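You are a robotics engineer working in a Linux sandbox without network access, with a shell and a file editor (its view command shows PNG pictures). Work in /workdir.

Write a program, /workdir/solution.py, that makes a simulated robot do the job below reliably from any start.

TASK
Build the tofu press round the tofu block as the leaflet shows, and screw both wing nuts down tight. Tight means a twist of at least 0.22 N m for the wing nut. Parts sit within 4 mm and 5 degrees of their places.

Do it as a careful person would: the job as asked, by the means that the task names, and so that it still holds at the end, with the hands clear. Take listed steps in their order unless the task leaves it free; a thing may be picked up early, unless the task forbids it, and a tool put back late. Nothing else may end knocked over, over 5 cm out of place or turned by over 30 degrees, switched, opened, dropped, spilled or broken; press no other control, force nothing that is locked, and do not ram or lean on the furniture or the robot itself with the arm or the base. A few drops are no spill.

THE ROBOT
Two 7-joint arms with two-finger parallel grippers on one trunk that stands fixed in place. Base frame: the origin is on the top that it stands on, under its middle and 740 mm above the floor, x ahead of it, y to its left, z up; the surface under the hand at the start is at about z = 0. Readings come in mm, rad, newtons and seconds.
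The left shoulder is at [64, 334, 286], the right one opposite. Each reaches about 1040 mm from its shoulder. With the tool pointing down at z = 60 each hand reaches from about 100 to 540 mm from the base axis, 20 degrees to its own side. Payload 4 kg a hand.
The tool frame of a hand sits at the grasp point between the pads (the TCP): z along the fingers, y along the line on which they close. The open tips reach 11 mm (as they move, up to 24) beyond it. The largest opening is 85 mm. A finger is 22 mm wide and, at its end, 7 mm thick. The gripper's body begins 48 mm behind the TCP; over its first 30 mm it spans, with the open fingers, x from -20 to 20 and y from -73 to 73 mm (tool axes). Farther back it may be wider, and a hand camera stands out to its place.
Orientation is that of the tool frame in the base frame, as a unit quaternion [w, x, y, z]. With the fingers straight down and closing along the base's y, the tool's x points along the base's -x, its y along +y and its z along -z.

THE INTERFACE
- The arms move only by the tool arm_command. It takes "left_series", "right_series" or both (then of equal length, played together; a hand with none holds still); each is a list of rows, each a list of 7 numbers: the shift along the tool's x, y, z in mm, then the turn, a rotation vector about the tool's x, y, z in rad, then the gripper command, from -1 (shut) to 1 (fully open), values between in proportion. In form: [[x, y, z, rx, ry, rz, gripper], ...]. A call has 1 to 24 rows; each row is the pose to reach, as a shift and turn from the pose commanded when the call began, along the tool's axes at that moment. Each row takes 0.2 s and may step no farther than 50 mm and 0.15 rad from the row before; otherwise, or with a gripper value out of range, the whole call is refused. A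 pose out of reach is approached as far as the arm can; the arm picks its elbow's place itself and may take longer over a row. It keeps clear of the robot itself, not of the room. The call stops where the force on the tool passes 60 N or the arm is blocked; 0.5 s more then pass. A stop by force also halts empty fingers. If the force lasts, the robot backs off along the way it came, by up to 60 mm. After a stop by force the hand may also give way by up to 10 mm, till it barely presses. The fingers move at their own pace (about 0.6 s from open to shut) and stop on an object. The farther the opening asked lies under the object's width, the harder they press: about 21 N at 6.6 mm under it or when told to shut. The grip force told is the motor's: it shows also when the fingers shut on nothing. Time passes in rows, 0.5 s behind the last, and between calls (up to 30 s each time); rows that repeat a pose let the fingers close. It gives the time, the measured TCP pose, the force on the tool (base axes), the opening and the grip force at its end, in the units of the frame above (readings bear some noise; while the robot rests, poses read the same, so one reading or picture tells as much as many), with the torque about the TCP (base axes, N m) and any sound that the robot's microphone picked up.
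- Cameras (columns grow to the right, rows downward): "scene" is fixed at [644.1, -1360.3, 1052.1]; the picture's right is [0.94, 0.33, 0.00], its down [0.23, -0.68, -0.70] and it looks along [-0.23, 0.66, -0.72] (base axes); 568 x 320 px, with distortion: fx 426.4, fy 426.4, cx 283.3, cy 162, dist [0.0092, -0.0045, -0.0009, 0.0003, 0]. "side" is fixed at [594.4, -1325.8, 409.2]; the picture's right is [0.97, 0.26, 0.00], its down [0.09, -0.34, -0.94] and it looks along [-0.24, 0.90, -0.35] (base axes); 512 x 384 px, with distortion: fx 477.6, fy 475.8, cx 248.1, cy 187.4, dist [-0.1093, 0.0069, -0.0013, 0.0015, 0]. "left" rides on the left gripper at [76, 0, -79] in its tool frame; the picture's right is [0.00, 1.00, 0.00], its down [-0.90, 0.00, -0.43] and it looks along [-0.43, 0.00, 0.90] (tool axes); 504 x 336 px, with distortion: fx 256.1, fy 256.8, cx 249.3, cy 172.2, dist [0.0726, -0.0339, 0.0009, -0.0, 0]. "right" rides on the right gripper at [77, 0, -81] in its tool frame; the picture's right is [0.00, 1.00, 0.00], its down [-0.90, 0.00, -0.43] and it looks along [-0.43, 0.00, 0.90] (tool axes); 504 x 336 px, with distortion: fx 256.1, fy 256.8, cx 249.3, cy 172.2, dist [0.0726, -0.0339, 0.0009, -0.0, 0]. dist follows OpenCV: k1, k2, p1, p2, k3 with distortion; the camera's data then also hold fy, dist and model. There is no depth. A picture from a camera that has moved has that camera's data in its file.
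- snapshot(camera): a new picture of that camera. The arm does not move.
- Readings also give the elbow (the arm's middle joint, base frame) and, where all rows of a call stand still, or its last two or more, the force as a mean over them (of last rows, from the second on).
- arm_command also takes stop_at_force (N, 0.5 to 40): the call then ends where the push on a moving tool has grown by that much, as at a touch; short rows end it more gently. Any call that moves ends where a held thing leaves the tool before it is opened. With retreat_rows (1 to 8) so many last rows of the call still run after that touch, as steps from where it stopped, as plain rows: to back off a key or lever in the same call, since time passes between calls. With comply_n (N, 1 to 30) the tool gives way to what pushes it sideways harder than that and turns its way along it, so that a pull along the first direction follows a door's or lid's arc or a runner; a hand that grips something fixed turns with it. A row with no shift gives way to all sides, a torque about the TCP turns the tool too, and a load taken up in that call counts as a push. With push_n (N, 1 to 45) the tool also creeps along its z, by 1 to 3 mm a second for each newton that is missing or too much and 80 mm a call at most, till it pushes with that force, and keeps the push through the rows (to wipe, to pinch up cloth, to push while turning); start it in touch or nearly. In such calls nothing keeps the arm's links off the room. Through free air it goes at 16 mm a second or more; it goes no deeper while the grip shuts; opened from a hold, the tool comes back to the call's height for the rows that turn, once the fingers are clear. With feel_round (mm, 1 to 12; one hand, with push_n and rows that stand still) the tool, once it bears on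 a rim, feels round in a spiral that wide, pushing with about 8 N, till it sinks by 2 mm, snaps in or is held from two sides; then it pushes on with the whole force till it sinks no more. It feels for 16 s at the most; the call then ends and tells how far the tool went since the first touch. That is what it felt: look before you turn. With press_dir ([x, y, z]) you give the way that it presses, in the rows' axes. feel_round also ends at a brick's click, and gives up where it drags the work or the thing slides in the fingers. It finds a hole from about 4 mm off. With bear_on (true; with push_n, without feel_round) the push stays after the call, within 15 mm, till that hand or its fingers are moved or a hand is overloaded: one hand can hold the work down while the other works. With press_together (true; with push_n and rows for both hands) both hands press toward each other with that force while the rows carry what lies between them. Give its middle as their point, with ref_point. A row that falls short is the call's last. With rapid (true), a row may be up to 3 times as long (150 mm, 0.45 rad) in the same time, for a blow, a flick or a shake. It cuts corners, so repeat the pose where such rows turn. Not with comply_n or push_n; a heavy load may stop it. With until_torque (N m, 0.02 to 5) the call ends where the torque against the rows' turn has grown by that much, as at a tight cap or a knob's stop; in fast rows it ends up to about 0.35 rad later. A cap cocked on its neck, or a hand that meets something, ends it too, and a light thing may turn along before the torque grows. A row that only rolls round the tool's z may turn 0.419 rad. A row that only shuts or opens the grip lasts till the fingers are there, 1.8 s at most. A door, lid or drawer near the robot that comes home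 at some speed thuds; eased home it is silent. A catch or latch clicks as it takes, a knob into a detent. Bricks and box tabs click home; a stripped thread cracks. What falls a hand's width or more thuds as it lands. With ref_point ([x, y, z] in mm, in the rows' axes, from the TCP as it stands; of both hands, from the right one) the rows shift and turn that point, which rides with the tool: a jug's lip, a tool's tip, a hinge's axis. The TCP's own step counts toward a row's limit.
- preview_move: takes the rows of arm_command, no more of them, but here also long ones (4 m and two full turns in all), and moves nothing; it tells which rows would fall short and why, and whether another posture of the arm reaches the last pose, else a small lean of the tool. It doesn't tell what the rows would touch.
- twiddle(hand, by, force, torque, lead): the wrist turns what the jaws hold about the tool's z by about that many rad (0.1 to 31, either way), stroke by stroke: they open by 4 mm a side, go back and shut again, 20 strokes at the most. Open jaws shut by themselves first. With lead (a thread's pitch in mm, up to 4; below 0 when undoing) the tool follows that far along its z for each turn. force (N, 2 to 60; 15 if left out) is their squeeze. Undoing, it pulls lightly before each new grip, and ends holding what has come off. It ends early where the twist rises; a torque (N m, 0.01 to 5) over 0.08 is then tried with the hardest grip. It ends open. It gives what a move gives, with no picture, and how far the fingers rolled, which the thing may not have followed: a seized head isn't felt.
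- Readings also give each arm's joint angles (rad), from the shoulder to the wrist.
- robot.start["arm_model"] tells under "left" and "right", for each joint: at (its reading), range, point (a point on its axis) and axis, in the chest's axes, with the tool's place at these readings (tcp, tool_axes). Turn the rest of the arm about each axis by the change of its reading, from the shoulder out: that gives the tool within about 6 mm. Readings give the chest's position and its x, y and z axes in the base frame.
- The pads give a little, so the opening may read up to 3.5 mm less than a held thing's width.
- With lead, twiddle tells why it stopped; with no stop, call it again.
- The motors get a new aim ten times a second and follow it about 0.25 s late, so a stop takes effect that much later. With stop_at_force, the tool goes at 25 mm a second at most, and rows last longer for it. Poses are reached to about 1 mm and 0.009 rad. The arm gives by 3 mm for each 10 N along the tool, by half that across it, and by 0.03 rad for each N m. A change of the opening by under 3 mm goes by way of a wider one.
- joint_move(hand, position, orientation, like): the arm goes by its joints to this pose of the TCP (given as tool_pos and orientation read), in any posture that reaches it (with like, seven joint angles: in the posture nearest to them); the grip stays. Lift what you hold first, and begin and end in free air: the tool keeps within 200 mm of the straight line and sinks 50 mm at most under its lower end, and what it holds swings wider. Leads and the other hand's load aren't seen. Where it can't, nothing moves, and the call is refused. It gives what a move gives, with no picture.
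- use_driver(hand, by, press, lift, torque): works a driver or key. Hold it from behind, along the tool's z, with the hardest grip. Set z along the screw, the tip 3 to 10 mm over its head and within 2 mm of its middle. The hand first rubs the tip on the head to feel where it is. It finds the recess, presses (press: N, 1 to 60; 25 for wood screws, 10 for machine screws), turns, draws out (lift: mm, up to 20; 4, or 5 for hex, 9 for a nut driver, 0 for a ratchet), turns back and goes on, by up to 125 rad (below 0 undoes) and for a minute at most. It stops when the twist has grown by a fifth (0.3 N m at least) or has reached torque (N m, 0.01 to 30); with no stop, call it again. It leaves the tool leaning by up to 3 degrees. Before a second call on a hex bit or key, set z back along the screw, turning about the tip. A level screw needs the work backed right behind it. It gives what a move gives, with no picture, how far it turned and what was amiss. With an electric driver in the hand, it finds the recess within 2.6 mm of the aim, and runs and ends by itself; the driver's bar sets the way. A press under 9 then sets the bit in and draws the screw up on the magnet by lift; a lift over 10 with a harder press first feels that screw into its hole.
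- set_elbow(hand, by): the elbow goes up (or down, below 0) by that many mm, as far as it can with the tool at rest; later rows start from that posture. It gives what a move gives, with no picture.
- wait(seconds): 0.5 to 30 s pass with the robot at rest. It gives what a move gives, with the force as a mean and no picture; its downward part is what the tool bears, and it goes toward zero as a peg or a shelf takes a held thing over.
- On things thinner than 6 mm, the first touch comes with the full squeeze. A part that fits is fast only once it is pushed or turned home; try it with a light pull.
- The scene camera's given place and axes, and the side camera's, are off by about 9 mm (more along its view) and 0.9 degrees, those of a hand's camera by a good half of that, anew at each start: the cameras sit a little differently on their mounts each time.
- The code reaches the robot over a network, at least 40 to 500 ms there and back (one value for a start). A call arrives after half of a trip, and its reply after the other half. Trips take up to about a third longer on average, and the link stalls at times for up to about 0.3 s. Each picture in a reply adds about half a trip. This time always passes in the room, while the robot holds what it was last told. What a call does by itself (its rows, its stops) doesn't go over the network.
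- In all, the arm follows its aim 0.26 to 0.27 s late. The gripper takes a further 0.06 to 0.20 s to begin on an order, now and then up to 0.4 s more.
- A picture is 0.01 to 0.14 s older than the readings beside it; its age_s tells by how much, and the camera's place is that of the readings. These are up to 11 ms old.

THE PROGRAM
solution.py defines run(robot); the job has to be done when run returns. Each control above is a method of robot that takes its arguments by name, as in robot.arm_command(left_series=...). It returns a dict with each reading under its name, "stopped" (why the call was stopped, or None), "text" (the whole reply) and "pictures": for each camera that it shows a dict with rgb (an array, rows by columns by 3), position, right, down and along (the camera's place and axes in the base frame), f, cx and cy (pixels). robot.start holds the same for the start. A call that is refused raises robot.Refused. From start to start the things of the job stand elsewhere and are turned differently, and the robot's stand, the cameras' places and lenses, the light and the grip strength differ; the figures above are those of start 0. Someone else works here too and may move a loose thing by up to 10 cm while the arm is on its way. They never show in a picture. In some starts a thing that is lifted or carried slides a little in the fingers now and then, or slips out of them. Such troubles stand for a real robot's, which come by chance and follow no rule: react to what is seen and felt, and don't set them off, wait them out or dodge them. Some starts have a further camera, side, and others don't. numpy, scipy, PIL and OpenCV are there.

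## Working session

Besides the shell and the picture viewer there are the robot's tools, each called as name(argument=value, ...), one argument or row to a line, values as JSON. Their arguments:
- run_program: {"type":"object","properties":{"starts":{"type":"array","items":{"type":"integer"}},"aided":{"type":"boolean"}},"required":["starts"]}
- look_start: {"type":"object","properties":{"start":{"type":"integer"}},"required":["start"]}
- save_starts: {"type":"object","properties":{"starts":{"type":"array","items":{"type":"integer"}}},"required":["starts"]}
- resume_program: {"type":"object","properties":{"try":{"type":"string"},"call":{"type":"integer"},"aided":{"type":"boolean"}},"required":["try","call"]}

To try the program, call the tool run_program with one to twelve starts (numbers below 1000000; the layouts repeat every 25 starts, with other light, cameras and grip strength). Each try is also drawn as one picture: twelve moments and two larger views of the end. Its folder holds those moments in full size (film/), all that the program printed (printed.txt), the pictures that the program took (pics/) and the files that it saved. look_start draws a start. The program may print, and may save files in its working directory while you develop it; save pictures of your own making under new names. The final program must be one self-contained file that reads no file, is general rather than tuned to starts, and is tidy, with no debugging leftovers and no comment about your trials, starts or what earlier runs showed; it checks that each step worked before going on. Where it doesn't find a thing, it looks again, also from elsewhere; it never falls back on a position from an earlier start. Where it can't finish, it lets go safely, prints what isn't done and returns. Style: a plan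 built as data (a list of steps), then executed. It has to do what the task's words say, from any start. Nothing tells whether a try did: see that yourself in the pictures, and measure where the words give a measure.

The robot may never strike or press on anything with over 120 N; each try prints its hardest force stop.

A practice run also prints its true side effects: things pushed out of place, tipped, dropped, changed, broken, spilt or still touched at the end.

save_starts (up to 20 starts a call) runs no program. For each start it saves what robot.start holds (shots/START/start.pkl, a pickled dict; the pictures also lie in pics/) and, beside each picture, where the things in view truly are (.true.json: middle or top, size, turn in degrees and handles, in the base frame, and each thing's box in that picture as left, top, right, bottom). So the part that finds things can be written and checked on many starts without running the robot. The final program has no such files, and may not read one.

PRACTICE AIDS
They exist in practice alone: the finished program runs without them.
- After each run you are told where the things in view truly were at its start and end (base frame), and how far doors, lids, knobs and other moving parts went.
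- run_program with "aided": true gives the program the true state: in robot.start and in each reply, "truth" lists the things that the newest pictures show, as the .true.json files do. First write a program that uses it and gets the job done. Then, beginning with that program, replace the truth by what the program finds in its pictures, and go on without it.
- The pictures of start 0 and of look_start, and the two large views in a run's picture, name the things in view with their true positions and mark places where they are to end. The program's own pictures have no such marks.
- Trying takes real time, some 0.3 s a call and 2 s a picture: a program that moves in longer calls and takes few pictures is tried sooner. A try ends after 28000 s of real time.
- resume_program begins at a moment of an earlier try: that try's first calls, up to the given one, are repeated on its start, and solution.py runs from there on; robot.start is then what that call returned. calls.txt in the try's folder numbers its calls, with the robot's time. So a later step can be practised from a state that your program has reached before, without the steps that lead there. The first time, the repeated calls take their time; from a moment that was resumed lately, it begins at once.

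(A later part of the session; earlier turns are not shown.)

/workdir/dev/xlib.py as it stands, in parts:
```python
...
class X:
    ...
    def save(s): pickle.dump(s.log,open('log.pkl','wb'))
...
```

```bash
cd /workdir && cat src/d_arm.py; sed -n 1,178p src/e_room.py
```

```text
# -------------------------------------------------------------------- arms

LINK_RADIUS = 52.0
GIVE = 0.3              # mm that the arm yields for each newton


class Chain:
    """The kinematics of one arm."""

    def __init__(self, model, chest):
        self.range = np.array(model["range"], float)
        self.points = apply(chest, model["point"])
        self.axes = np.array(model["axis"]) @ chest[:3, :3].T
        self.axes /= norm(self.axes)[:, None]
        self.tool = chest @ motion(model["tcp"], turn_of(np.array(model["tool_axes"]).T))
        self.points, self.axes, self.tool = self.forward(-np.array(model["at"]))
        self.shoulder = np.append(self.points[0, :2], self.points[1, 2])
        self.upper, self.lower, self.hand = np.diff([*self.points[(1, 3, 5), 2], self.tool[2, 3]])
        self.senses = np.where(np.arange(7) % 2, 1, np.sign(self.axes[:, 2]))

    def forward(self, angles):
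        """A point on each joint, each joint's axis and the tool's pose."""
        rotation, shift, points, axes = np.eye(3), np.zeros(3), [], []
        for point, axis, angle in zip(self.points, self.axes, angles):
            points.append(rotation @ point + shift)
            axes.append(rotation @ axis)
            rotation = rotation @ turn(axis * angle)
            shift = points[-1] - rotation @ point
        pose = np.eye(4)
        pose[:3, :3], pose[:3, 3] = rotation, shift
        return np.array(points), np.array(axes), pose @ self.tool

    def solve(self, pose, margin=0.05):
        """The joint angles that reach a pose with the elbow up, or None."""
        wrist = pose[:3, 3] - self.hand * pose[:3, 2] - self.shoulder
        span = norm(wrist)
        cosine = (span ** 2 - self.upper ** 2 - self.lower ** 2) / (2 * self.upper * self.lower)
        if not -0.9 < cosine < 0.965 or norm(wrist[:2]) < 120:
            return None
        heading, bend = np.arctan2(wrist[1], wrist[0]), np.arccos(cosine)
        lean = np.arccos(wrist[2] / span) - np.arctan2(self.lower * np.sin(bend), self.upper + self.lower * cosine)
        hand = (turn((0, 0, heading)) @ turn((0, lean + bend, 0))).T @ pose[:3, :3] @ self.tool[:3, :3].T
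        angles = self.senses * (heading, lean, 0, bend, np.arctan2(hand[1, 2], hand[0, 2]),
                                np.arccos(np.clip(hand[2, 2], -1, 1)), np.arctan2(hand[2, 1], -hand[2, 0]))
        if angles[5] < 0.25 or abs(angles[4]) > 1.9:
            return None
        free = [0, 1, 3, 4, 5, 6]
        for _ in range(2):
            points, axes, tool = self.forward(angles)
            slopes = np.hstack([np.cross(axes, tool[:3, 3] - points), axes]).T
            miss = np.append(pose[:3, 3] - tool[:3, 3], cv2.Rodrigues(pose[:3, :3] @ tool[:3, :3].T)[0])
            angles[free] += np.linalg.solve(slopes[:, free], miss)
        angles = wrap(angles)
        inside = (angles > self.range[:, 0] + margin) & (angles < self.range[:, 1] - margin)
        return angles if inside.all() else None


class Arm:
    """One arm: its readings, its plain moves, its fingers and its camera."""

    def __init__(self, robot, side):
        self.robot, self.side = robot, side
        chest = motion(robot.start["chest position"], turn_of(np.array(robot.start["chest axes"]).T))
        self.chain = Chain(robot.start["arm_model"][side], chest)
        self.mount = Mount()
        self.held = self.grip = None        # the body in the fingers, and its pose in the tool frame
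        self.clasp = 0.0                    # the opening at which the fingers closed on it
        self.read(robot.start)
        self.aim, self.width = self.pose, FULL_OPENING
        self.camera = inverse(self.pose) @ camera_pose(robot.start["pictures"][side])

    def read(self, reply):
        def reading(name):
            return np.array(reply[f"{self.side}_{name}"], float)

        self.pose = motion(reading("tool_pos"), Rotation.from_quat(np.roll(reading("orientation"), -1)).as_rotvec())
        self.angles, self.opening = reading("joint angles"), float(reading("opening"))
        self.force, self.moment = reading("contact_force"), reading("moment")
        self.stopped = reply["stopped"]
        if self.stopped and "as was asked" not in self.stopped and "amount asked" not in self.stopped or "sound" in reply["text"]:  #D
            note("  !!", self.stopped, [l for l in reply["text"].split("\n") if "sound" in l], self.force)  #D
        if self.held:
            self.held.pose = self.pose @ self.grip
            if self.opening < (self.clasp + self.width) / 2:
                body, self.held, self.aim = self.held, None, self.pose
                body.lost = True
                raise Trouble(f"the {body.model.name} slipped out of the fingers")

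    def send(self, control, **arguments):
        try:
            self.read(control(**arguments))
        except self.robot.Refused as refusal:
            raise Refusal(f"the {self.side} arm refused a move: {refusal}") from refusal

    def picture(self):
        data = self.robot.snapshot(camera=self.side)["pictures"][self.side]
        return Picture(data, self.mount, self.pose, self.opening)

    def links(self, angles):
        """Spheres that stand for the links between shoulder and hand."""
        points, _, tool = self.chain.forward(angles)
        joints = [(2 * points[1] + points[3]) / 3, *points[3:6], apply(tool, (0, 0, -175))]
        centres = np.vstack([np.linspace(a, b, 5) for a, b in zip(joints, joints[1:])])
        return np.column_stack([centres, np.full(len(centres), LINK_RADIUS)])

    def spheres(self, angles, spacing=16.0):
        """Spheres that stand for the links, the hand and what it holds."""
        tool = self.chain.forward(angles)[2]
        parts = [self.links(angles), placed(tool, hand_spheres(round(self.opening), spacing))]
        if self.held:
            parts.append(placed(tool @ self.grip, self.held.model.spheres(spacing)))
        return np.vstack(parts)

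    def play(self, poses, **options):
        """Run one call through tool poses. Tells whether it ran to its end."""
        steps = [inverse(self.aim) @ pose for pose in poses]
        grip = float(2 * self.width / FULL_OPENING - 1)
        rows = [[*step[:3, 3].tolist(), *turn_of(step).tolist(), grip] for step in steps]
        self.send(self.robot.arm_command, **{f"{self.side}_series": rows}, **options)
        if not self.stopped:
            crept = self.pose[2, 3] - GIVE * self.force[2] - poses[-1][2, 3]
            self.aim = raised(poses[-1], crept if "push_n" in options else 0)
        elif "row's line" in str(self.stopped):
            way = [between(a, b, share) for a, b in zip([self.aim, *poses], poses) for share in np.linspace(0, 1, 30)]
            self.aim = min(way, key=lambda pose: distance(pose, self.pose))
        else:
            self.aim = self.pose
        if distance(self.aim, self.pose) > 6:
            self.aim = self.pose
        return not self.stopped

    def line(self, goal, stride=20.0, **options):
        """Move straight to a pose, by at most `stride` a row."""
        step = inverse(self.aim) @ goal
        count = int(max(norm(step[:3, 3]) / stride, norm(turn_of(step)) / 0.1)) + 1
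        poses = [between(self.aim, goal, k / count) for k in range(1, count + 1)]
        return all(self.play(poses[k:k + 24], **options) for k in range(0, count, 24))

    def press(self, poses, force, **options):
        """Go through poses while pushing straight down."""
        return self.play(poses, push_n=force, press_dir=(-self.aim[2, :3]).tolist(), **options)

    def fingers(self, width):
        self.width = np.clip(width, 0, FULL_OPENING)
        self.play([self.aim] * 2)

    def roll(self, angle, **options):
        """Turn about the tool's own axis."""
        count = min(24, int(abs(angle) / 0.15) + 1)
        return self.play([self.aim @ frame(yaw=angle * (row + 1) / count) for row in range(count)], **options)

    def swing(self, angles):
        """Go by the joints to a posture."""
        goal = self.chain.forward(angles)[2]
        orientation = np.roll(Rotation.from_matrix(goal[:3, :3]).as_quat(), 1)
        self.send(self.robot.joint_move, hand=self.side, position=goal[:3, 3].tolist(),
                  orientation=orientation.tolist(), like=angles.tolist())
        self.aim = self.pose if self.stopped else goal
        if self.stopped:
            raise Trouble(f"the {self.side} arm was stopped: {self.stopped}")


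# ------------------------------------------------------------ moving about

PASSING_GAP = 16.0
GAPS = ((PASSING_GAP, PASSING_GAP), (PASSING_GAP, 3), (9, 3), (4, 3))     # to things and to the robot, widest first
CRUISE = ROD_TOP + 22       # what travels stays above this height
PARKED = (0.05, 0, 0.45, 0, 0.5)      # the five middle joints of an arm that stands aside


class Room:
    """What stands on and round the table, and moves of the arms that keep clear of it."""

    def __init__(self, robot):
        self.robot = robot
        self.arms = [Arm(robot, side) for side in ("right", "left")]
        self.homes = {arm: arm.pose for arm in self.arms}
        self.parked = set()
        self.things = []
        self.table = Body(TABLE, frame())
        self.fixtures = [Body(TRUNK, frame())] + [Body(PEDESTAL, frame(*arm.chain.shoulder[:2])) for arm in self.arms]
        self.walls = []
        self.veer = 0.0         # views are taken from this much farther round than asked
        self.thwarted = []      # (arm, tool pose) at the ends of carries that failed

    def other(self, arm):
        return self.arms[1 - self.arms.index(arm)]

    def failures_near(self, arm, pose):
        """How often an arm has failed at a pose, failures farther off counting less."""
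        return sum(np.interp(distance(pose, failed), (20, 25, 150), (1, 0.5, 0))
                   for other, failed in self.thwarted if other is arm)

    def obstacles(self, *but):
        return [body for body in self.things + self.fixtures + self.walls if body not in but and not body.lost]

    def free(self, arm, start, end, gaps=GAPS[0]):
        """Whether the arm can go by its joints from one posture to another."""
        other = self.other(arm)
        beside = other.spheres(other.angles, 45.0)
        obstacles = self.obstacles(arm.held, *self.fixtures) + [self.table]
        count = int(np.abs((end - start) * (750, 750, 400, 450, 350, 380, 130)).sum() / 28) + 1
        for share in sorted(np.linspace(0, 1, count), key=lambda s: (s * 4.0001) % 1):
            spheres = arm.spheres(start + share * (end - start))
            if any(clearance(spheres, bodies, gap) < gap for bodies, gap in zip((obstacles, self.fixtures), gaps)):
                return False
            few = np.vstack([spheres[:20], spheres[20::9]])
            if (cdist(few[:, :3], beside[:, :3]) - few[:, 3:] - beside[:, 3]).min() < 1.5 * gaps[1] + 10:
                return False
        return True

    def all_free(self, arm, postures, gaps):
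        return all(self.free(arm, start, end, gaps) for start, end in zip(postures, postures[1:]))

    @staticmethod
    def lifted(arm, pose, angles, level):
        """The pose and posture straight above a pose, as near to a level as the arm reaches."""
        for height in np.arange(level - pose[2, 3], 1, -15.0):
            higher = arm.chain.solve(raised(pose, height))
            if higher is not None and abs(higher[6] - angles[6]) < 1.5:
                return raised(pose, height), higher
        return pose, angles

    def route(self, arm, start, angles, goal):
        """The lowest way to a goal: a pose to rise to, and the postures to go through before sinking."""
        end = arm.chain.solve(goal)
        if end is None:
            return None
        hang = max(pose[2, 3] - arm.spheres(posture)[:, 2].min() for pose, posture in ((start, angles), (goal, end)))
        levels = np.arange(np.clip(min(start[2, 3], goal[2, 3]), CRUISE + hang, 420), 430, 30)
        for gaps, level in product(GAPS, levels):
            top, first = self.lifted(arm, start, angles, level)
            last = self.lifted(arm, goal, end, level)[1]
            if self.free(arm, first, first, gaps) and self.free(arm, last, last, gaps):
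                for vias in self.detours(arm, first, last, level + 30):
                    if self.all_free(arm, [first, *vias, last], gaps):
                        return top, [*vias, last]
        return None

    @staticmethod
    def detours(arm, first, last, level):
        """Postures to go through between two others: none, one at an easy reach, or two with the whole arm raised."""
        yield []
        via = arm.chain.forward((first + last) / 2)[2]
        outward = via[:2, 3] - arm.chain.shoulder[:2]
        via[:3, 3] = *(via[:2, 3] - outward * (1 - np.clip(norm(outward), 330, 480) / norm(outward))), level
        if (middle := arm.chain.solve(via)) is not None:
            yield [middle]
        yield [posture - 0.3 * np.eye(7)[1] for posture in (first, last)]

    @staticmethod
    def swing(arm, end):
        """Go by the joints, in pieces that keep the tool near a straight line and that the robot accepts."""
        start = arm.angles
        path = np.array([arm.chain.forward(angles)[2][:3, 3] for angles in np.linspace(start, end, 7)])
        if norm(path - np.linspace(path[0], path[-1], 7)).max() < 90 and path[:, 2].min() > path[::6, 2].min() - 25:
            try:
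                return arm.swing(end)
            except Refusal:
                note("NOTE refused", arm.side, start.round(2), end.round(2))  #D
                if np.abs(end - start).max() < 0.8:
                    raise
        Room.swing(arm, (start + end) / 2)
        Room.swing(arm, end)

    @staticmethod
    def adjust(arm, goal):
        """Make a small move in free air by the joints, which leaves no doubt about the pose commanded."""
        angles = arm.chain.solve(goal, 0.01)
        if angles is not None and np.abs(angles - arm.angles).max() < 1:
            with suppress(Refusal):
                arm.swing(angles)
                return
        arm.line(goal)

    def travel(self, arm, goal, way=None):
        """Take the tool to a goal: up, across and down."""
        self.park(self.other(arm))
        way = way or self.route(arm, arm.pose, arm.angles, goal)
        if way is None:
            raise Trouble(f"the {arm.side} arm has no free way")
        self.parked.discard(arm)
        if way[0][2, 3] > arm.pose[2, 3] + 1 and not arm.line(way[0]):
            raise Trouble(f"the {arm.side} arm was stopped: {arm.stopped}")
        for angles in way[1]:
            self.swing(arm, angles)
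        if arm.aim[2, 3] > goal[2, 3] + 1 and not arm.line(goal, stop_at_force=8):
            stopped = arm.stopped
            arm.line(raised(arm.pose, 25))
            raise Trouble(f"the {arm.side} hand met something on its way down: {stopped}")

    def park(self, arm):
        """Raise an arm over its own foot, out of the other's way."""
        if arm in self.parked:
            return
        outward = self.homes[arm][:2, 3] - arm.chain.shoulder[:2]
        heading = arm.chain.senses[0] * np.arctan2(outward[1], outward[0])
        levels = np.arange(arm.pose[2, 3], max(arm.pose[2, 3], 420) + 1, 40)
        for gaps, swerve, level in product(GAPS[1:], (0, -0.4, 0.4, -0.8, 0.8), levels):
            top, first = self.lifted(arm, arm.pose, arm.angles, level)
            end = np.array([heading + swerve, *PARKED, np.clip(first[6], -2, 2)])
            for middle in ([], [np.append(first[0], end[1:])], [np.append(end[0], first[1:])]):
                if self.all_free(arm, [first, *middle, end], gaps):
                    with suppress(Refusal):
                        arm.line(top)
                        for angles in (*middle, end):
                            self.swing(arm, angles)
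                        self.parked.add(arm)
                        return
                    break
        raise Trouble(f"the {arm.side} arm has no free way to stand aside")

    def look(self, arm, target, reach, heading=None, tilt=0.35):
        """Take a picture of a point from a distance, with the camera on the side `heading` if it can be."""
        self.park(self.other(arm))
        target, choices = np.array(target, float), []
        sight = arm.camera[:3, :3] @ turn((0.13, 0, 0))[:, 2]
        for yaw, lean, back in product(np.arange(-6, 6) * np.pi / 6, (0, -0.3, 0.3, -0.6, 0.65), (1, 1.3, 1.7)):
            pose = frame(yaw=(heading or 0) + self.veer + yaw) @ FINGERS_DOWN @ motion(rotation=(0, tilt + lean, 0))
            eye = target - pose[:3, :3] @ sight * reach * back
            pose[:3, 3] = eye - pose[:3, :3] @ arm.camera[:3, 3]
            cost = 5 * abs(lean) + 6 * (back - 1)
            angles = arm.chain.solve(pose, 0.12)
            if angles is not None:
                cost += 0.3 * np.abs(angles - arm.angles).max() if heading is None else 1.5 * abs(yaw)
                choices.append((cost, eye, pose, angles))
        for _, eye, pose, angles in sorted(choices, key=lambda choice: choice[0]):
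            screens = [body for body in self.obstacles() if body.model.tall]
            if any(hidden(target[None], eye, body.pose, body.model.boxes).any() for body in screens):
                continue
            if clearance(placed(pose, hand_spheres(FULL_OPENING, 16.0)), self.obstacles(), PASSING_GAP) < PASSING_GAP:
                continue
            way = self.free(arm, angles, angles) and self.route(arm, arm.pose, arm.angles, pose)
            if way:
                with suppress(Refusal):
                    self.travel(arm, pose, way)
                    return arm.picture()
        raise Trouble(f"the {arm.side} camera cannot get a view of {np.round(target)}")
```

```bash
cd /workdir && python - <<'E'
from PIL import Image, ImageDraw
names="444_right 448_right 453_right 456_right 463_right 474_right 481_left 487_left 490_left 501_right 512_right 516_right".split()
def sheet(names,out):
    W,H=504,336
    im=Image.new("RGB",(W*3,H*((len(names)+2)//3)))
    for i,n in enumerate(names):
        p=Image.open(f"runs/044_start947/pics/{n}.png").convert("RGB"); ImageDraw.Draw(p).text((4,4),n,fill=(255,255,0))
        im.paste(p,((i%3)*W,(i//3)*H))
    im.save(out)
sheet(names,"pics/s947a.png")
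sheet("539_right 547_left 552_left 555_left 561_left 567_left 570_left 582_right 584_right 678_right 687_right 700_right".split(),"pics/s947b.png")
E
```

```text
(no output)
```

View /workdir/pics/s947a.png

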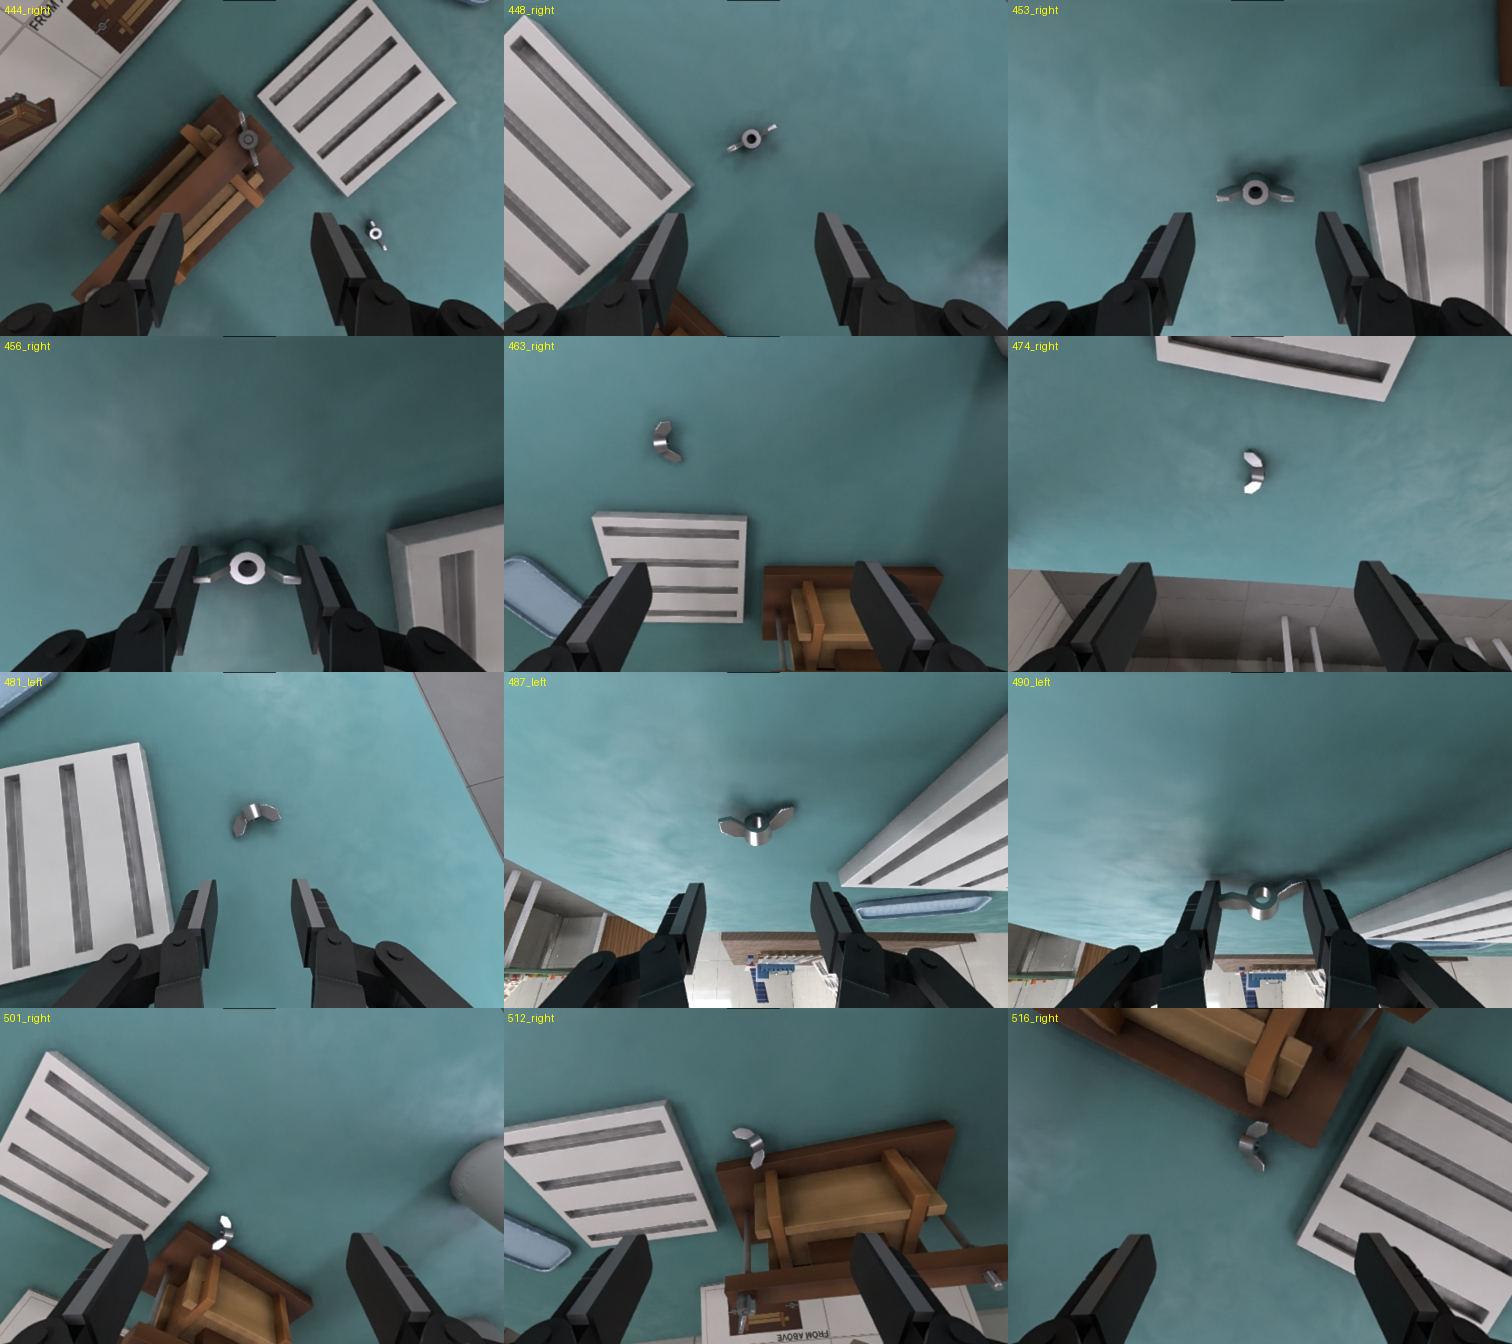

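View /workdir/pics/s947b.png

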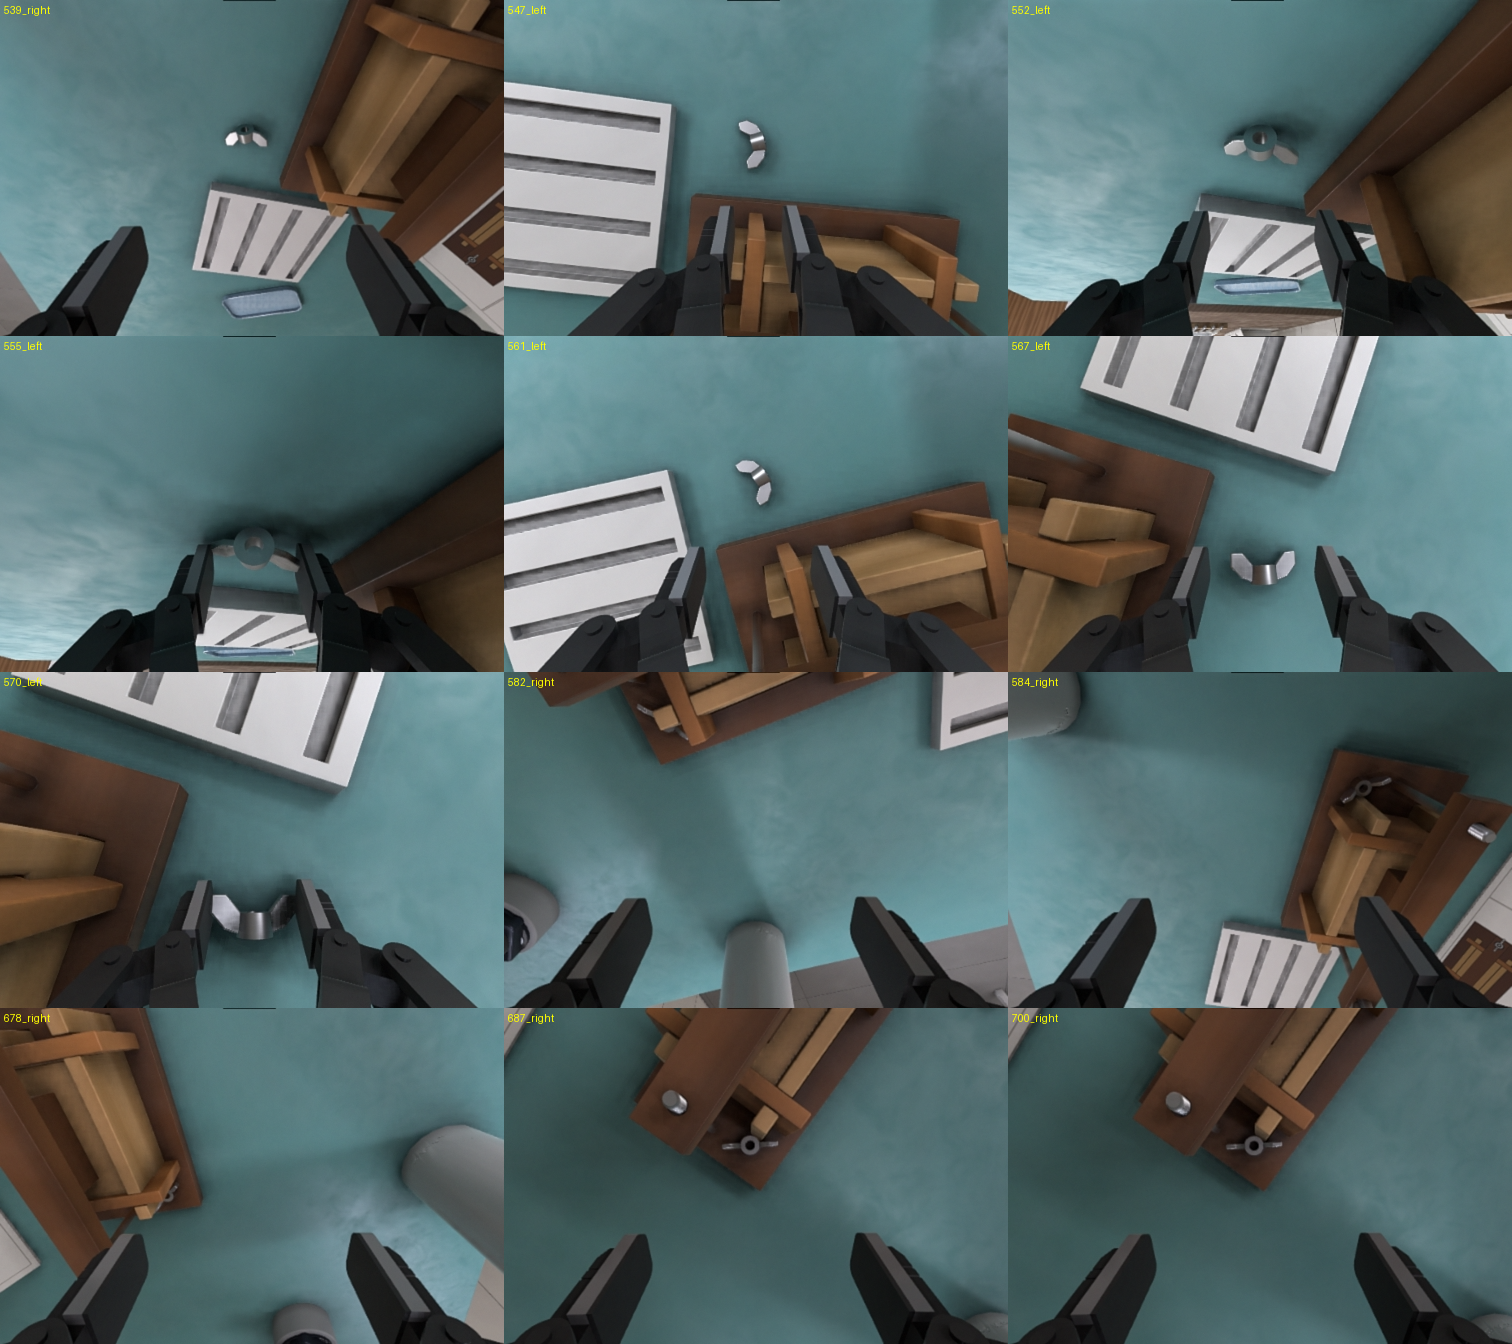

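```bash
cd /workdir; cat dev/t9.py; echo -----; cat dev/t10.py; echo -----; cat dev/state.py; echo ----; cat dev/x6.py; echo ----; cat dev/resume.py; cat build.sh final.sh
```

```text
# in-hand check on aided logs: t9.py 023 026
exec(open('/workdir/dev/data.py').read())
OUT=[]
def note(*a): OUT.append(a)
def one(r):
    L,P=load(r);G=L['log'];res=[]
    pics=[int(l.split()[1][1:]) for l in open(f'/workdir/runs/{r}/notes.txt') if ' slip [' in l]
    if not pics: return res
    room,_=offline(r,pics[0])
    for i in pics:
        l=G[i]
        if not l[6]: continue
        m=NAMES[l[6][0]];T=[t for t in l[4] or [] if t['name']==m.name and norm(np.array(t['centre'])-l[2][:3,3])<90]
        if not T: continue
        arm=[a for a in room.arms if a.side==l[0]][0];arm.pose=arm.aim=l[2];arm.opening=l[3];first=l[6][1]
        t=min(T,key=lambda t:norm(np.array(t['centre'])-apply(l[2]@first,(0,0,m.height/2))))
        room.things=[Body(BYNAME[n],p) for n,p in l[5]];b=min((b for b in room.things if b.model is m),key=lambda b:distance(b.pose,l[2]@first))
        if tilt_of(l[2]@first)>.3: continue
        arm.held=b;room.first_grip=arm.grip=first;it=iter([P[i-1],P[i]]);arm.picture=lambda:next(it);arm.line=lambda*a,**k:1;OUT.clear();room.check_grip(arm)
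        c=(0,0,{TOFU:18,NUT:10.6}.get(m,m.height/2));R3=b.pose[:3,:3]
        res.append((r[2:3]+':'+r[9:],i,m.name[:5],(apply(l[2]@first,c)-t['centre'])@R3,(apply(b.pose,c)-t['centre'])@R3,np.degrees(tilt_of(l[2]@first)),np.degrees(tilt_of(b.pose)),t['tilt'],*OUT[0][2:4],round(180-np.degrees(tilt_of(first)))))
    return res
from multiprocessing import Pool;cv2.setNumThreads(1)
R=sum(Pool(2).map(one,runs(*sys.argv[1:]),1),[]);pickle.dump(R,open('/tmp/t9.pkl','wb'))
for n in sorted({r[2] for r in R}):
    S=[r for r in R if r[2]==n];E0=np.array([r[3] for r in S]);E=np.array([r[4] for r in S])
    print(n,len(S),'before med',np.median(abs(E0),0).round(2),'after med',np.median(abs(E),0).round(2),'p90',np.percentile(abs(E),90,0).round(2),'tilt err',np.percentile([abs(r[6]-r[7]) for r in S],(50,90)).round(1))
    for r in S:
        if abs(r[4]).max()>1.5 or abs(r[6]-r[7])>1.7: print('   ',r[0],r[1],r[3].round(1),r[4].round(1),'tilt',round(r[6],1),r[7],'seen',*r[8:])
-----
# offline righting plans for every resting pose of every part, at random free places
exec(open('/workdir/dev/t8.py').read().split('def one(')[0])
CASES=[(TOFU,(np.pi/2,0,0)),(TOFU,(0,np.pi/2,0)),(DRAIN,(np.pi/2,0,0)),(BAR,(np.pi/2,0,0)),(LID,(2.142,0,0)),(LID,(np.pi,0,0)),(NUT,(0,1.9,0)),(LONG,(np.pi/2,0,0))]
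def one(run):
    out=[];rng=np.random.default_rng(int(run[-3:]))
    for m,rot in CASES:
        room,arm=offline(run,1+int([l for l in open(f'/workdir/runs/{run}/notes.txt') if 'set the drain' in l][0].split()[1][1:]));body=[b for b in room.things if b.model is m][0];r=motion(rotation=rot);r=raised(r,-apply(r,m.spheres(16.)[:,:3])[:,2].min())
        p0=body.pose[:2,3]
        for _ in range(500):
            u=rng.random();p=frame(*p0*u+(1-u)*room.base.pose[:2,3]+rng.normal(0,50,2),0,rng.uniform(0,7))@r
            if clearance(placed(p,m.spheres(6.)),room.obstacles(body),8)>=8: break
        body.pose=p;print(chain(room,body,run[-3:]),flush=True)
    return '\n'.join(out)
from multiprocessing import Pool
for o in Pool(2).imap(one,runs('038')[int(sys.argv[1]):int(sys.argv[2])]): print(o,flush=True)
-----
def rebuild(room,run,pic):
    """room state as known at picture `pic` of a run"""
    L=pickle.load(open(f'/workdir/runs/{run}/log.pkl','rb'));BY={m.name:m for m in NAMES.values()};l=L['log'][pic]
    for a in room.arms: a.mount.correction=L['mounts'][a.side];a.mount.known=not np.allclose(a.mount.correction,np.eye(4))
    room.things=[Body(BY[n],p) for n,p in l[5]]
    room.base,room.stand=([b for b in room.things if b.model is m][0] for m in(BASE,STAND))
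    room.base.load=[b for b in room.things if b.pose[2,3]>12 and tilt_of(b.pose)<.1 and apart(b.pose,room.base.pose)<105]
    room.stand.load=[b for b in room.things if b.model in(LONG,SHORT) and b.pose[2,3]<8]
    E=[float(x.split()[-1]) for x in open(f'/workdir/runs/{run}/notes.txt') if ' wall ' in x and 'NOTE' not in x][-3:] or [680,400,700]
    B=[p for l_ in L['log'][min(8,pic):] for n,p in l_[5] if n==BASE.name][0]
    if abs(yaw_of(inverse(B)@room.base.pose))>2: B=B@frame(yaw=np.pi)
    room.walls=[Body(WALL,B@frame(*frame(yaw=y)[:3,1]*e,y)) for y,e in zip((-np.pi/2,0,np.pi/2),E)]
    room.spots=apply(B,[(x,y,0) for x in np.arange(-E[2]+100,E[0]-99,40) for y in np.arange(-340,E[1]-99,40)])
    return L
def offline(run,pic):
    class R: pass
    o=R();o.start=pickle.load(open(f'/workdir/runs/{run}/log.pkl','rb'))['start'];room=Builder(o);L=rebuild(room,run,pic);l=L['log'][pic]
    for a in room.arms:
        if a.side==l[0]: a.pose=a.aim=l[2];a.opening=l[3];a.angles=a.chain.solve(a.pose,-.1);arm=a
        else:
            out=room.homes[a][:2,3]-a.chain.shoulder[:2];a.angles=np.array([0,*PARKED,0.]);a.angles[0]=a.chain.senses[0]*np.arctan2(out[1],out[0]);a.pose=a.aim=a.chain.forward(a.angles)[2];room.parked.add(a)
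    return room,arm
def gaps(room,arm,q):
    s=arm.spheres(q);o=room.other(arm);b=o.spheres(o.angles,45.)
    G={f'{x.model.name}':round(clearance(s,[x],99)) for x in sorted(room.obstacles(arm.held),key=lambda x:-clearance(s,[x],99))};G['other']=round((cdist(s[:,:3],b[:,:3])-s[:,3:]-b[:,3]).min())-19
    return {k:v for k,v in G.items() if v<16}
----
WHERE=('029_start330',121)
def trial(room):
    done={s.title:None for s in PLAN[:9]};failures=Counter()
    while (left:=steps_left(room,done)) and failures[left[0].title]<5:
        step=left[0];note(step.title)
        try: done[step.title]=step.skill(room,step)
        except Trouble as t:
            note('TROUBLE',t);failures[step.title]+=1;room.back_off()
----
# ./build.sh dev/common.py dev/logged.py dev/state.py dev/resume.py dev/xN.py ; xN sets WHERE=(run,pic) and trial(room)
def _run(robot):
    L=pickle.load(open(f'/workdir/runs/{WHERE[0]}/log.pkl','rb'));robot.start=robot.r.start=L['start'];room=Builder(robot);rebuild(room,*WHERE)
    r=robot.wait(seconds=.5)
    for a in room.arms:
        a.read(r);a.aim=a.pose;a.width=a.opening
        if a.pose[2,3]>900: room.parked.add(a)
    trial(room)
#!/bin/bash
cd /workdir; cat src/*.py "$@" > solution.py; python3 -m py_compile solution.py
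#!/bin/bash
cd /workdir; cat src/*.py | grep -v '#D$' > solution.py; python3 -m py_compile solution.py; grep -n 'note(\|DEBUG\|show(\|state(' solution.py; wc solution.py
```

```bash
cd /workdir && sed -n 95,330p src/a_geometry.py
```

```text
    return (x - length / 2, y - width / 2, bottom, x + length / 2, y + width / 2, top)


def corners_of(box, grow=0.0):
    return np.array(list(product(*zip(box[:3] - grow, box[3:] + grow))))


def skin(boxes, spacing):
    """Points on the faces of boxes, as spheres (x, y, z, radius) without size."""
    points = []
    for box in boxes:
        axes = [np.linspace(a, b, int(np.ceil((b - a) / spacing)) + 1) for a, b in zip(box[:3], box[3:])]
        grid = np.stack(np.meshgrid(*axes), -1).reshape(-1, 3)
        points.append(grid[(np.isclose(grid, box[:3]) | np.isclose(grid, box[3:])).any(1)])
    return np.pad(np.vstack(points), ((0, 0), (0, 1)))


def placed(pose, spheres):
    return np.column_stack([apply(pose, spheres[:, :3]), spheres[:, 3]])


def clearance(spheres, bodies, enough):
    """The smallest gap between spheres and bodies, counted up to `enough`."""
    gap, centres, radii = enough, spheres[:, :3].T.copy(), spheres[:, 3].copy()
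    low, high = (centres - radii).min(1), (centres + radii).max(1)
    for body in bodies:
        corners = apply(body.pose, body.model.corners)
        if max((corners.min(0) - high).max(), (low - corners.max(0)).max()) < gap:
            local = body.pose[:3, :3].T @ (centres - body.pose[:3, 3:])
            near = beyond(body.model.bounds, local).max(0) - radii < gap
            if near.any():
                outside = beyond(body.model.boxes, local[:, near])
                gaps = np.sqrt((np.maximum(outside, 0) ** 2).sum(1)) + np.minimum(outside.max(1), 0)
                gap = min(gap, (gaps - radii[near]).min())
    return gap


def beyond(boxes, columns):
    """How far points, given as columns, lie outside boxes along each axis."""
    return np.maximum(boxes[..., :3, None] - columns, columns - boxes[..., 3:, None])


def last_hit(points, eye, pose, boxes, grow=0.0):
    """The share of the way from each point to the eye at which it leaves the last of the boxes, or zero."""
    start = ((points - pose[:3, 3]) @ pose[:3, :3]).T
    ray = ((eye - pose[:3, 3]) @ pose[:3, :3])[:, None] - start + 1e-9
    near, far = (boxes[:, :3, None] - grow - start) / ray, (boxes[:, 3:, None] + grow - start) / ray
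    enter, leave = np.minimum(near, far).max(1), np.minimum(np.maximum(near, far).min(1), 1)
    return (leave * (np.maximum(enter, 0) < leave)).max(0)


def tops(points, pose, boxes):
    """How high boxes reach over each of the points, or zero."""
    return 1e5 * last_hit(points * (1, 1, 0), (0, 0, 1e5), pose, boxes)


def hidden(points, eye, pose, boxes, grow=0.0):
    """Which of the points the boxes hide from the eye."""
    return last_hit(points, eye, pose, boxes, grow) > 0


# ------------------------------------------------------------------- parts

BEVEL = 0.15            # rounded edges show this far inside a part's size
EDGE_SPACING = 3.0
ROD_X, ROD_TOP, BAR_TOP = 99.0, 142.0, 130.0
RING_Z, WING_TOP = 12.2, 21.0


def line(a, b, spacing=EDGE_SPACING):
    """Samples (point, direction) along an edge."""
    a, b = np.array(a, float), np.array(b, float)
    count = max(min(9, int(norm(b - a)) - 1), int(norm(b - a) / spacing) - 1)
    steps = np.arange(1, count + 1)[:, None] / (count + 1)
    return np.hstack([a + steps * (b - a), np.tile((b - a) / norm(b - a), (count, 1))])


def outline(corners, spacing=EDGE_SPACING):
    return [line(a, b, spacing) for a, b in zip(corners, np.roll(corners, -1, 0))]


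def rectangle(length, width, z, x=0.0, y=0.0):
    signs = ((-1, -1), (1, -1), (1, 1), (-1, 1))
    return outline([(x + i * length / 2, y + j * width / 2, z) for i, j in signs])


def circle(radius, z, x=0.0, y=0.0, count=14):
    angle = np.arange(count) * 2 * np.pi / count
    cos, sin, zero = np.cos(angle), np.sin(angle), np.zeros(count)
    return [np.column_stack([x + radius * cos, y + radius * sin, z + zero, -sin, cos, zero])]


def prism(half_profile, width, bevel=BEVEL):
    """Edges of a square-cornered plate; its (x, z) profile is mirrored about x = 0."""
    profile = np.array(half_profile + [(-x, z) for x, z in half_profile[::-1]], float)
    heading = np.sign(np.roll(profile, -1, 0) - np.roll(profile, 1, 0))
    profile += bevel * heading[:, ::-1] * (-1, 1)
    front, back = ([(x, side * (width / 2 - bevel), z) for x, z in profile] for side in (-1, 1))
    return outline(front) + outline(back) + [line(a, b) for a, b in zip(front, back)]


def slab(length, width, bottom, top, bevel=BEVEL):
    return prism([(length / 2, bottom), (length / 2, top)], width, bevel)


class Model:
    """The shape of a thing: boxes that fill it and the edges that a camera sees."""

    def __init__(self, name, boxes, edges=(), bounds=None):
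        self.name = name
        self.boxes = np.array(boxes, float)
        self.edges = np.vstack([np.zeros((0, 6)), *edges])
        self.bounds = np.array(bounds or (*self.boxes[:, :3].min(0), *self.boxes[:, 3:].max(0)), float)
        self.corners = corners_of(self.bounds)
        self.height = self.bounds[5]
        self.tall = self.height > 200

    @lru_cache(None)
    def spheres(self, spacing):
        return skin(self.boxes, spacing)


class Body:
    """A thing, where it is and what rides on it."""

    def __init__(self, model, pose):
        self.model, self.pose, self.load = model, pose, []
        self.lost = False           # if so, the pose tells only where it was last

    @property
    def shape(self):
        """The model that a camera goes by."""
        if self.model is TOFU:
            return TOFU_SHAPES[np.abs(self.pose[2, :3]).argmax()]
        return NUT_ALL_ROUND if self.model is NUT and tilt_of(self.pose) > 0.4 else self.model

    def move(self, pose):
        for part in self.load:
            part.pose = pose @ inverse(self.pose) @ part.pose
        self.pose = pose

    def middle(self):
        return apply(self.pose, (0, 0, min(self.model.height / 2, 40)))


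BASE = Model(
    "press base",
    [block(240, 136, 0, 22)]
    + [box for x in (-ROD_X, ROD_X) for box in (block(8, 8, 0, ROD_TOP, x), block(17, 17, 0, 114, x))],
    slab(240, 136, 0, 22) + rectangle(165.8, 13.6, 21.85, y=36) + rectangle(165.8, 13.6, 21.85, y=-36))
DRAIN = Model(
    "drain board", [block(108, 57, 0, 16)],
    slab(108, 57, 0, 16, 0.1) + circle(4.5, 16, 35) + circle(4.5, 16, -35)
    + [circle(2, 16, x, y, 6)[0] for x, y in product((-20, 0, 20), (-16, 0, 16))])
# The tofu as it shows with its x, y or z axis upright: the rounded edges take a little off its height.
TOFU_SHAPES = [Model("tofu block", [block(*size)], slab(*size), block(102, 52, 0, 36))
               for size in ((99.2, 52, 0, 36), (102, 49.2, 0, 36), (102, 52, 1.2, 34.4))]
TOFU = TOFU_SHAPES[2]
LONG = Model(
    "long side board",
    [block(164, 12, 0, 40), block(108.8, 12, 0, 74), block(14.4, 12, 0, 74, 74.8), block(14.4, 12, 0, 74, -74.8)],
    prism([(82, 0), (82, 74), (67.6, 74), (67.6, 40), (54.4, 40), (54.4, 74)], 12))
SHORT = Model(
    "short end board",
    [block(116, 12, 34, 68), block(58.8, 12, 0, 68), block(15.4, 12, 0, 68, 50.3), block(15.4, 12, 0, 68, -50.3)],
    prism([(29.4, 0), (29.4, 34), (42.6, 34), (42.6, 0), (58, 0), (58, 68)], 12))
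LID = Model(
    "pressing lid", [block(108, 58, 0, 12), block(72, 22, 10, 40)],
    slab(108, 58, 0, 12, 0.4) + slab(72, 22, 11.6, 40, 0.4))
BAR = Model(
    "cross bar", [block(234, 30, 0, 16)],
    slab(234, 30, 0, 16, 0.15) + circle(4.75, 16, ROD_X) + circle(4.75, 16, -ROD_X))
NUT = Model(
    "wing nut", [block(17, 17, 0, 12), block(3.2, 8, 0, WING_TOP, y=19), block(3.2, 8, 0, WING_TOP, y=-19)],
    circle(7.8, RING_Z, count=26) + circle(4.3, RING_Z, count=18)
    + rectangle(3.2, 7, WING_TOP, y=19) + rectangle(3.2, 7, WING_TOP, y=-19))
WING = ((8.8, 2.5), (15.5, 5.5), (23, 14), (22.5, WING_TOP), (15.5, WING_TOP), (7.8, RING_Z))
NUT_ALL_ROUND = Model(
    "wing nut", [block(14, 14, 0, 12)] + [box for way in (-1, 1) for box in (
        block(3.2, 8, 5, 14, y=12 * way), block(3.2, 8, 9, 17, y=15 * way), block(3.2, 8, 13, WING_TOP, y=18.8 * way))],
    circle(7.8, RING_Z, count=26) + circle(4.3, RING_Z) + circle(9.3, 0, count=26) + circle(4.3, 0)
    + [edge for x, way in product((-1.6, 1.6), (-1, 1)) for edge in outline([(x, way * y, z) for y, z in WING])])
STAND = Model(
    "board stand",
    [block(184, 184, 0, 6), block(9, 184, 0, 16, 87.5), block(9, 184, 0, 16, -87.5)]
    + [block(184, width, 0, 16, y=y) for width, y in ((13, -85.5), (34, -48), (34, 0), (34, 48), (13, 85.5))],
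    slab(184, 184, 0, 16) + [edge for y in (-72, -24, 24, 72) for edge in rectangle(166.4, 14.2, 16, y=y)])
STAND_SLOTS = ((SHORT, frame(y=-72, z=6)), (SHORT, frame(y=-24, z=6)),
               (LONG, frame(y=24, z=6)), (LONG, frame(y=72, z=6)))
LEAFLET_SHEET = np.array([(-210, -96.5, 0), (210, -96.5, 0), (210, 38, 265), (-210, 38, 265)], float)
LEAFLET = Model(
    "leaflet", [(-210, -96.5 + 134.5 * i / 18, 0, 210, 96.5, 265 * (i + 1) / 18) for i in range(18)],
    outline(LEAFLET_SHEET, 8.0))
SAUCER = Model("saucer", [block(150, 4, 0, 10, y=y) for y in (-46, 46)] + [block(4, 96, 0, 10, x) for x in (-73, 73)])
WALL = Model("wall", [(-3000, 0, -100, 3000, 500, 3000)])
TABLE = Model("table", [block(6000, 6000, -100, 0)])
TRUNK = Model(
    "trunk", [block(96, 96, 0, 110), (-110, -40, 60, 60, 40, 125), block(50, 50, 0, 450), block(50, 50, 450, 1400)])
PEDESTAL = Model("arm's foot", [block(96, 60, 0, 290), block(60, 96, 0, 290), block(80, 80, 0, 290)])


# -------------------------------------------------------------------- hand

FULL_OPENING = 85.0
FINGERS_DOWN = motion(rotation=(np.pi, 0, 0))
HAND_BODY = [block(76, 56, -150, -100), block(56, 84, -150, -100), (-60, -20, -132, -30, 20, -86),
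             (35, -12, -135, 70, 12, -100), (64, -24, -125, 104, 24, -78), (35, -48, -200, 88, 48, -140)]


def tip_reach(opening):
    """How far the finger tips stand beyond the TCP."""
    return np.sqrt(57.5 ** 2 - (opening / 2 - 5.7) ** 2) - 33.2


@lru_cache(None)
def finger_boxes(opening):
    pad, tip = opening / 2, tip_reach(opening)
    crank = 0.8 * (1 - opening / FULL_OPENING) - 0.12
    knuckle = np.array([pad + 25.5, tip - 51])
    elbow = np.array([30.6 + 31.7 * np.cos(crank), 31.7 * np.sin(crank) - 83.5])
    finger = [(-11, pad, tip - 38, 11, pad + 7.5, tip), (-10, pad, tip - 42, 10, pad + 13.5, tip - 6),
              (-19.5, pad + 1, tip - 58, 19.5, pad + 14, tip - 38), (-14, pad + 1, tip - 58, 14, pad + 32, tip - 44)]
    for share in (0.25, 0.5, 0.75, 1.0):
        y, z = knuckle + share * (elbow - knuckle)
        finger.append(block(29, 17, z - 8, z + 8, y=y))
        y, z = (1 - share) * np.array([pad + 7.5, tip - 44.5]) + share * np.array([13.2, -77.5])
        finger.append(block(39, 14, z - 8, z + 8, y=y))
    mirrored = [(x0, -y1, z0, x1, -y0, z1) for x0, y0, z0, x1, y1, z1 in finger]
    return np.array(finger + mirrored + [block(40, 84, -100, -62), block(32, 50, -100, -48)])


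@lru_cache(None)
def hand_spheres(opening, spacing):
    return np.vstack([skin(finger_boxes(opening), spacing), skin(HAND_BODY, spacing + 2)])
```

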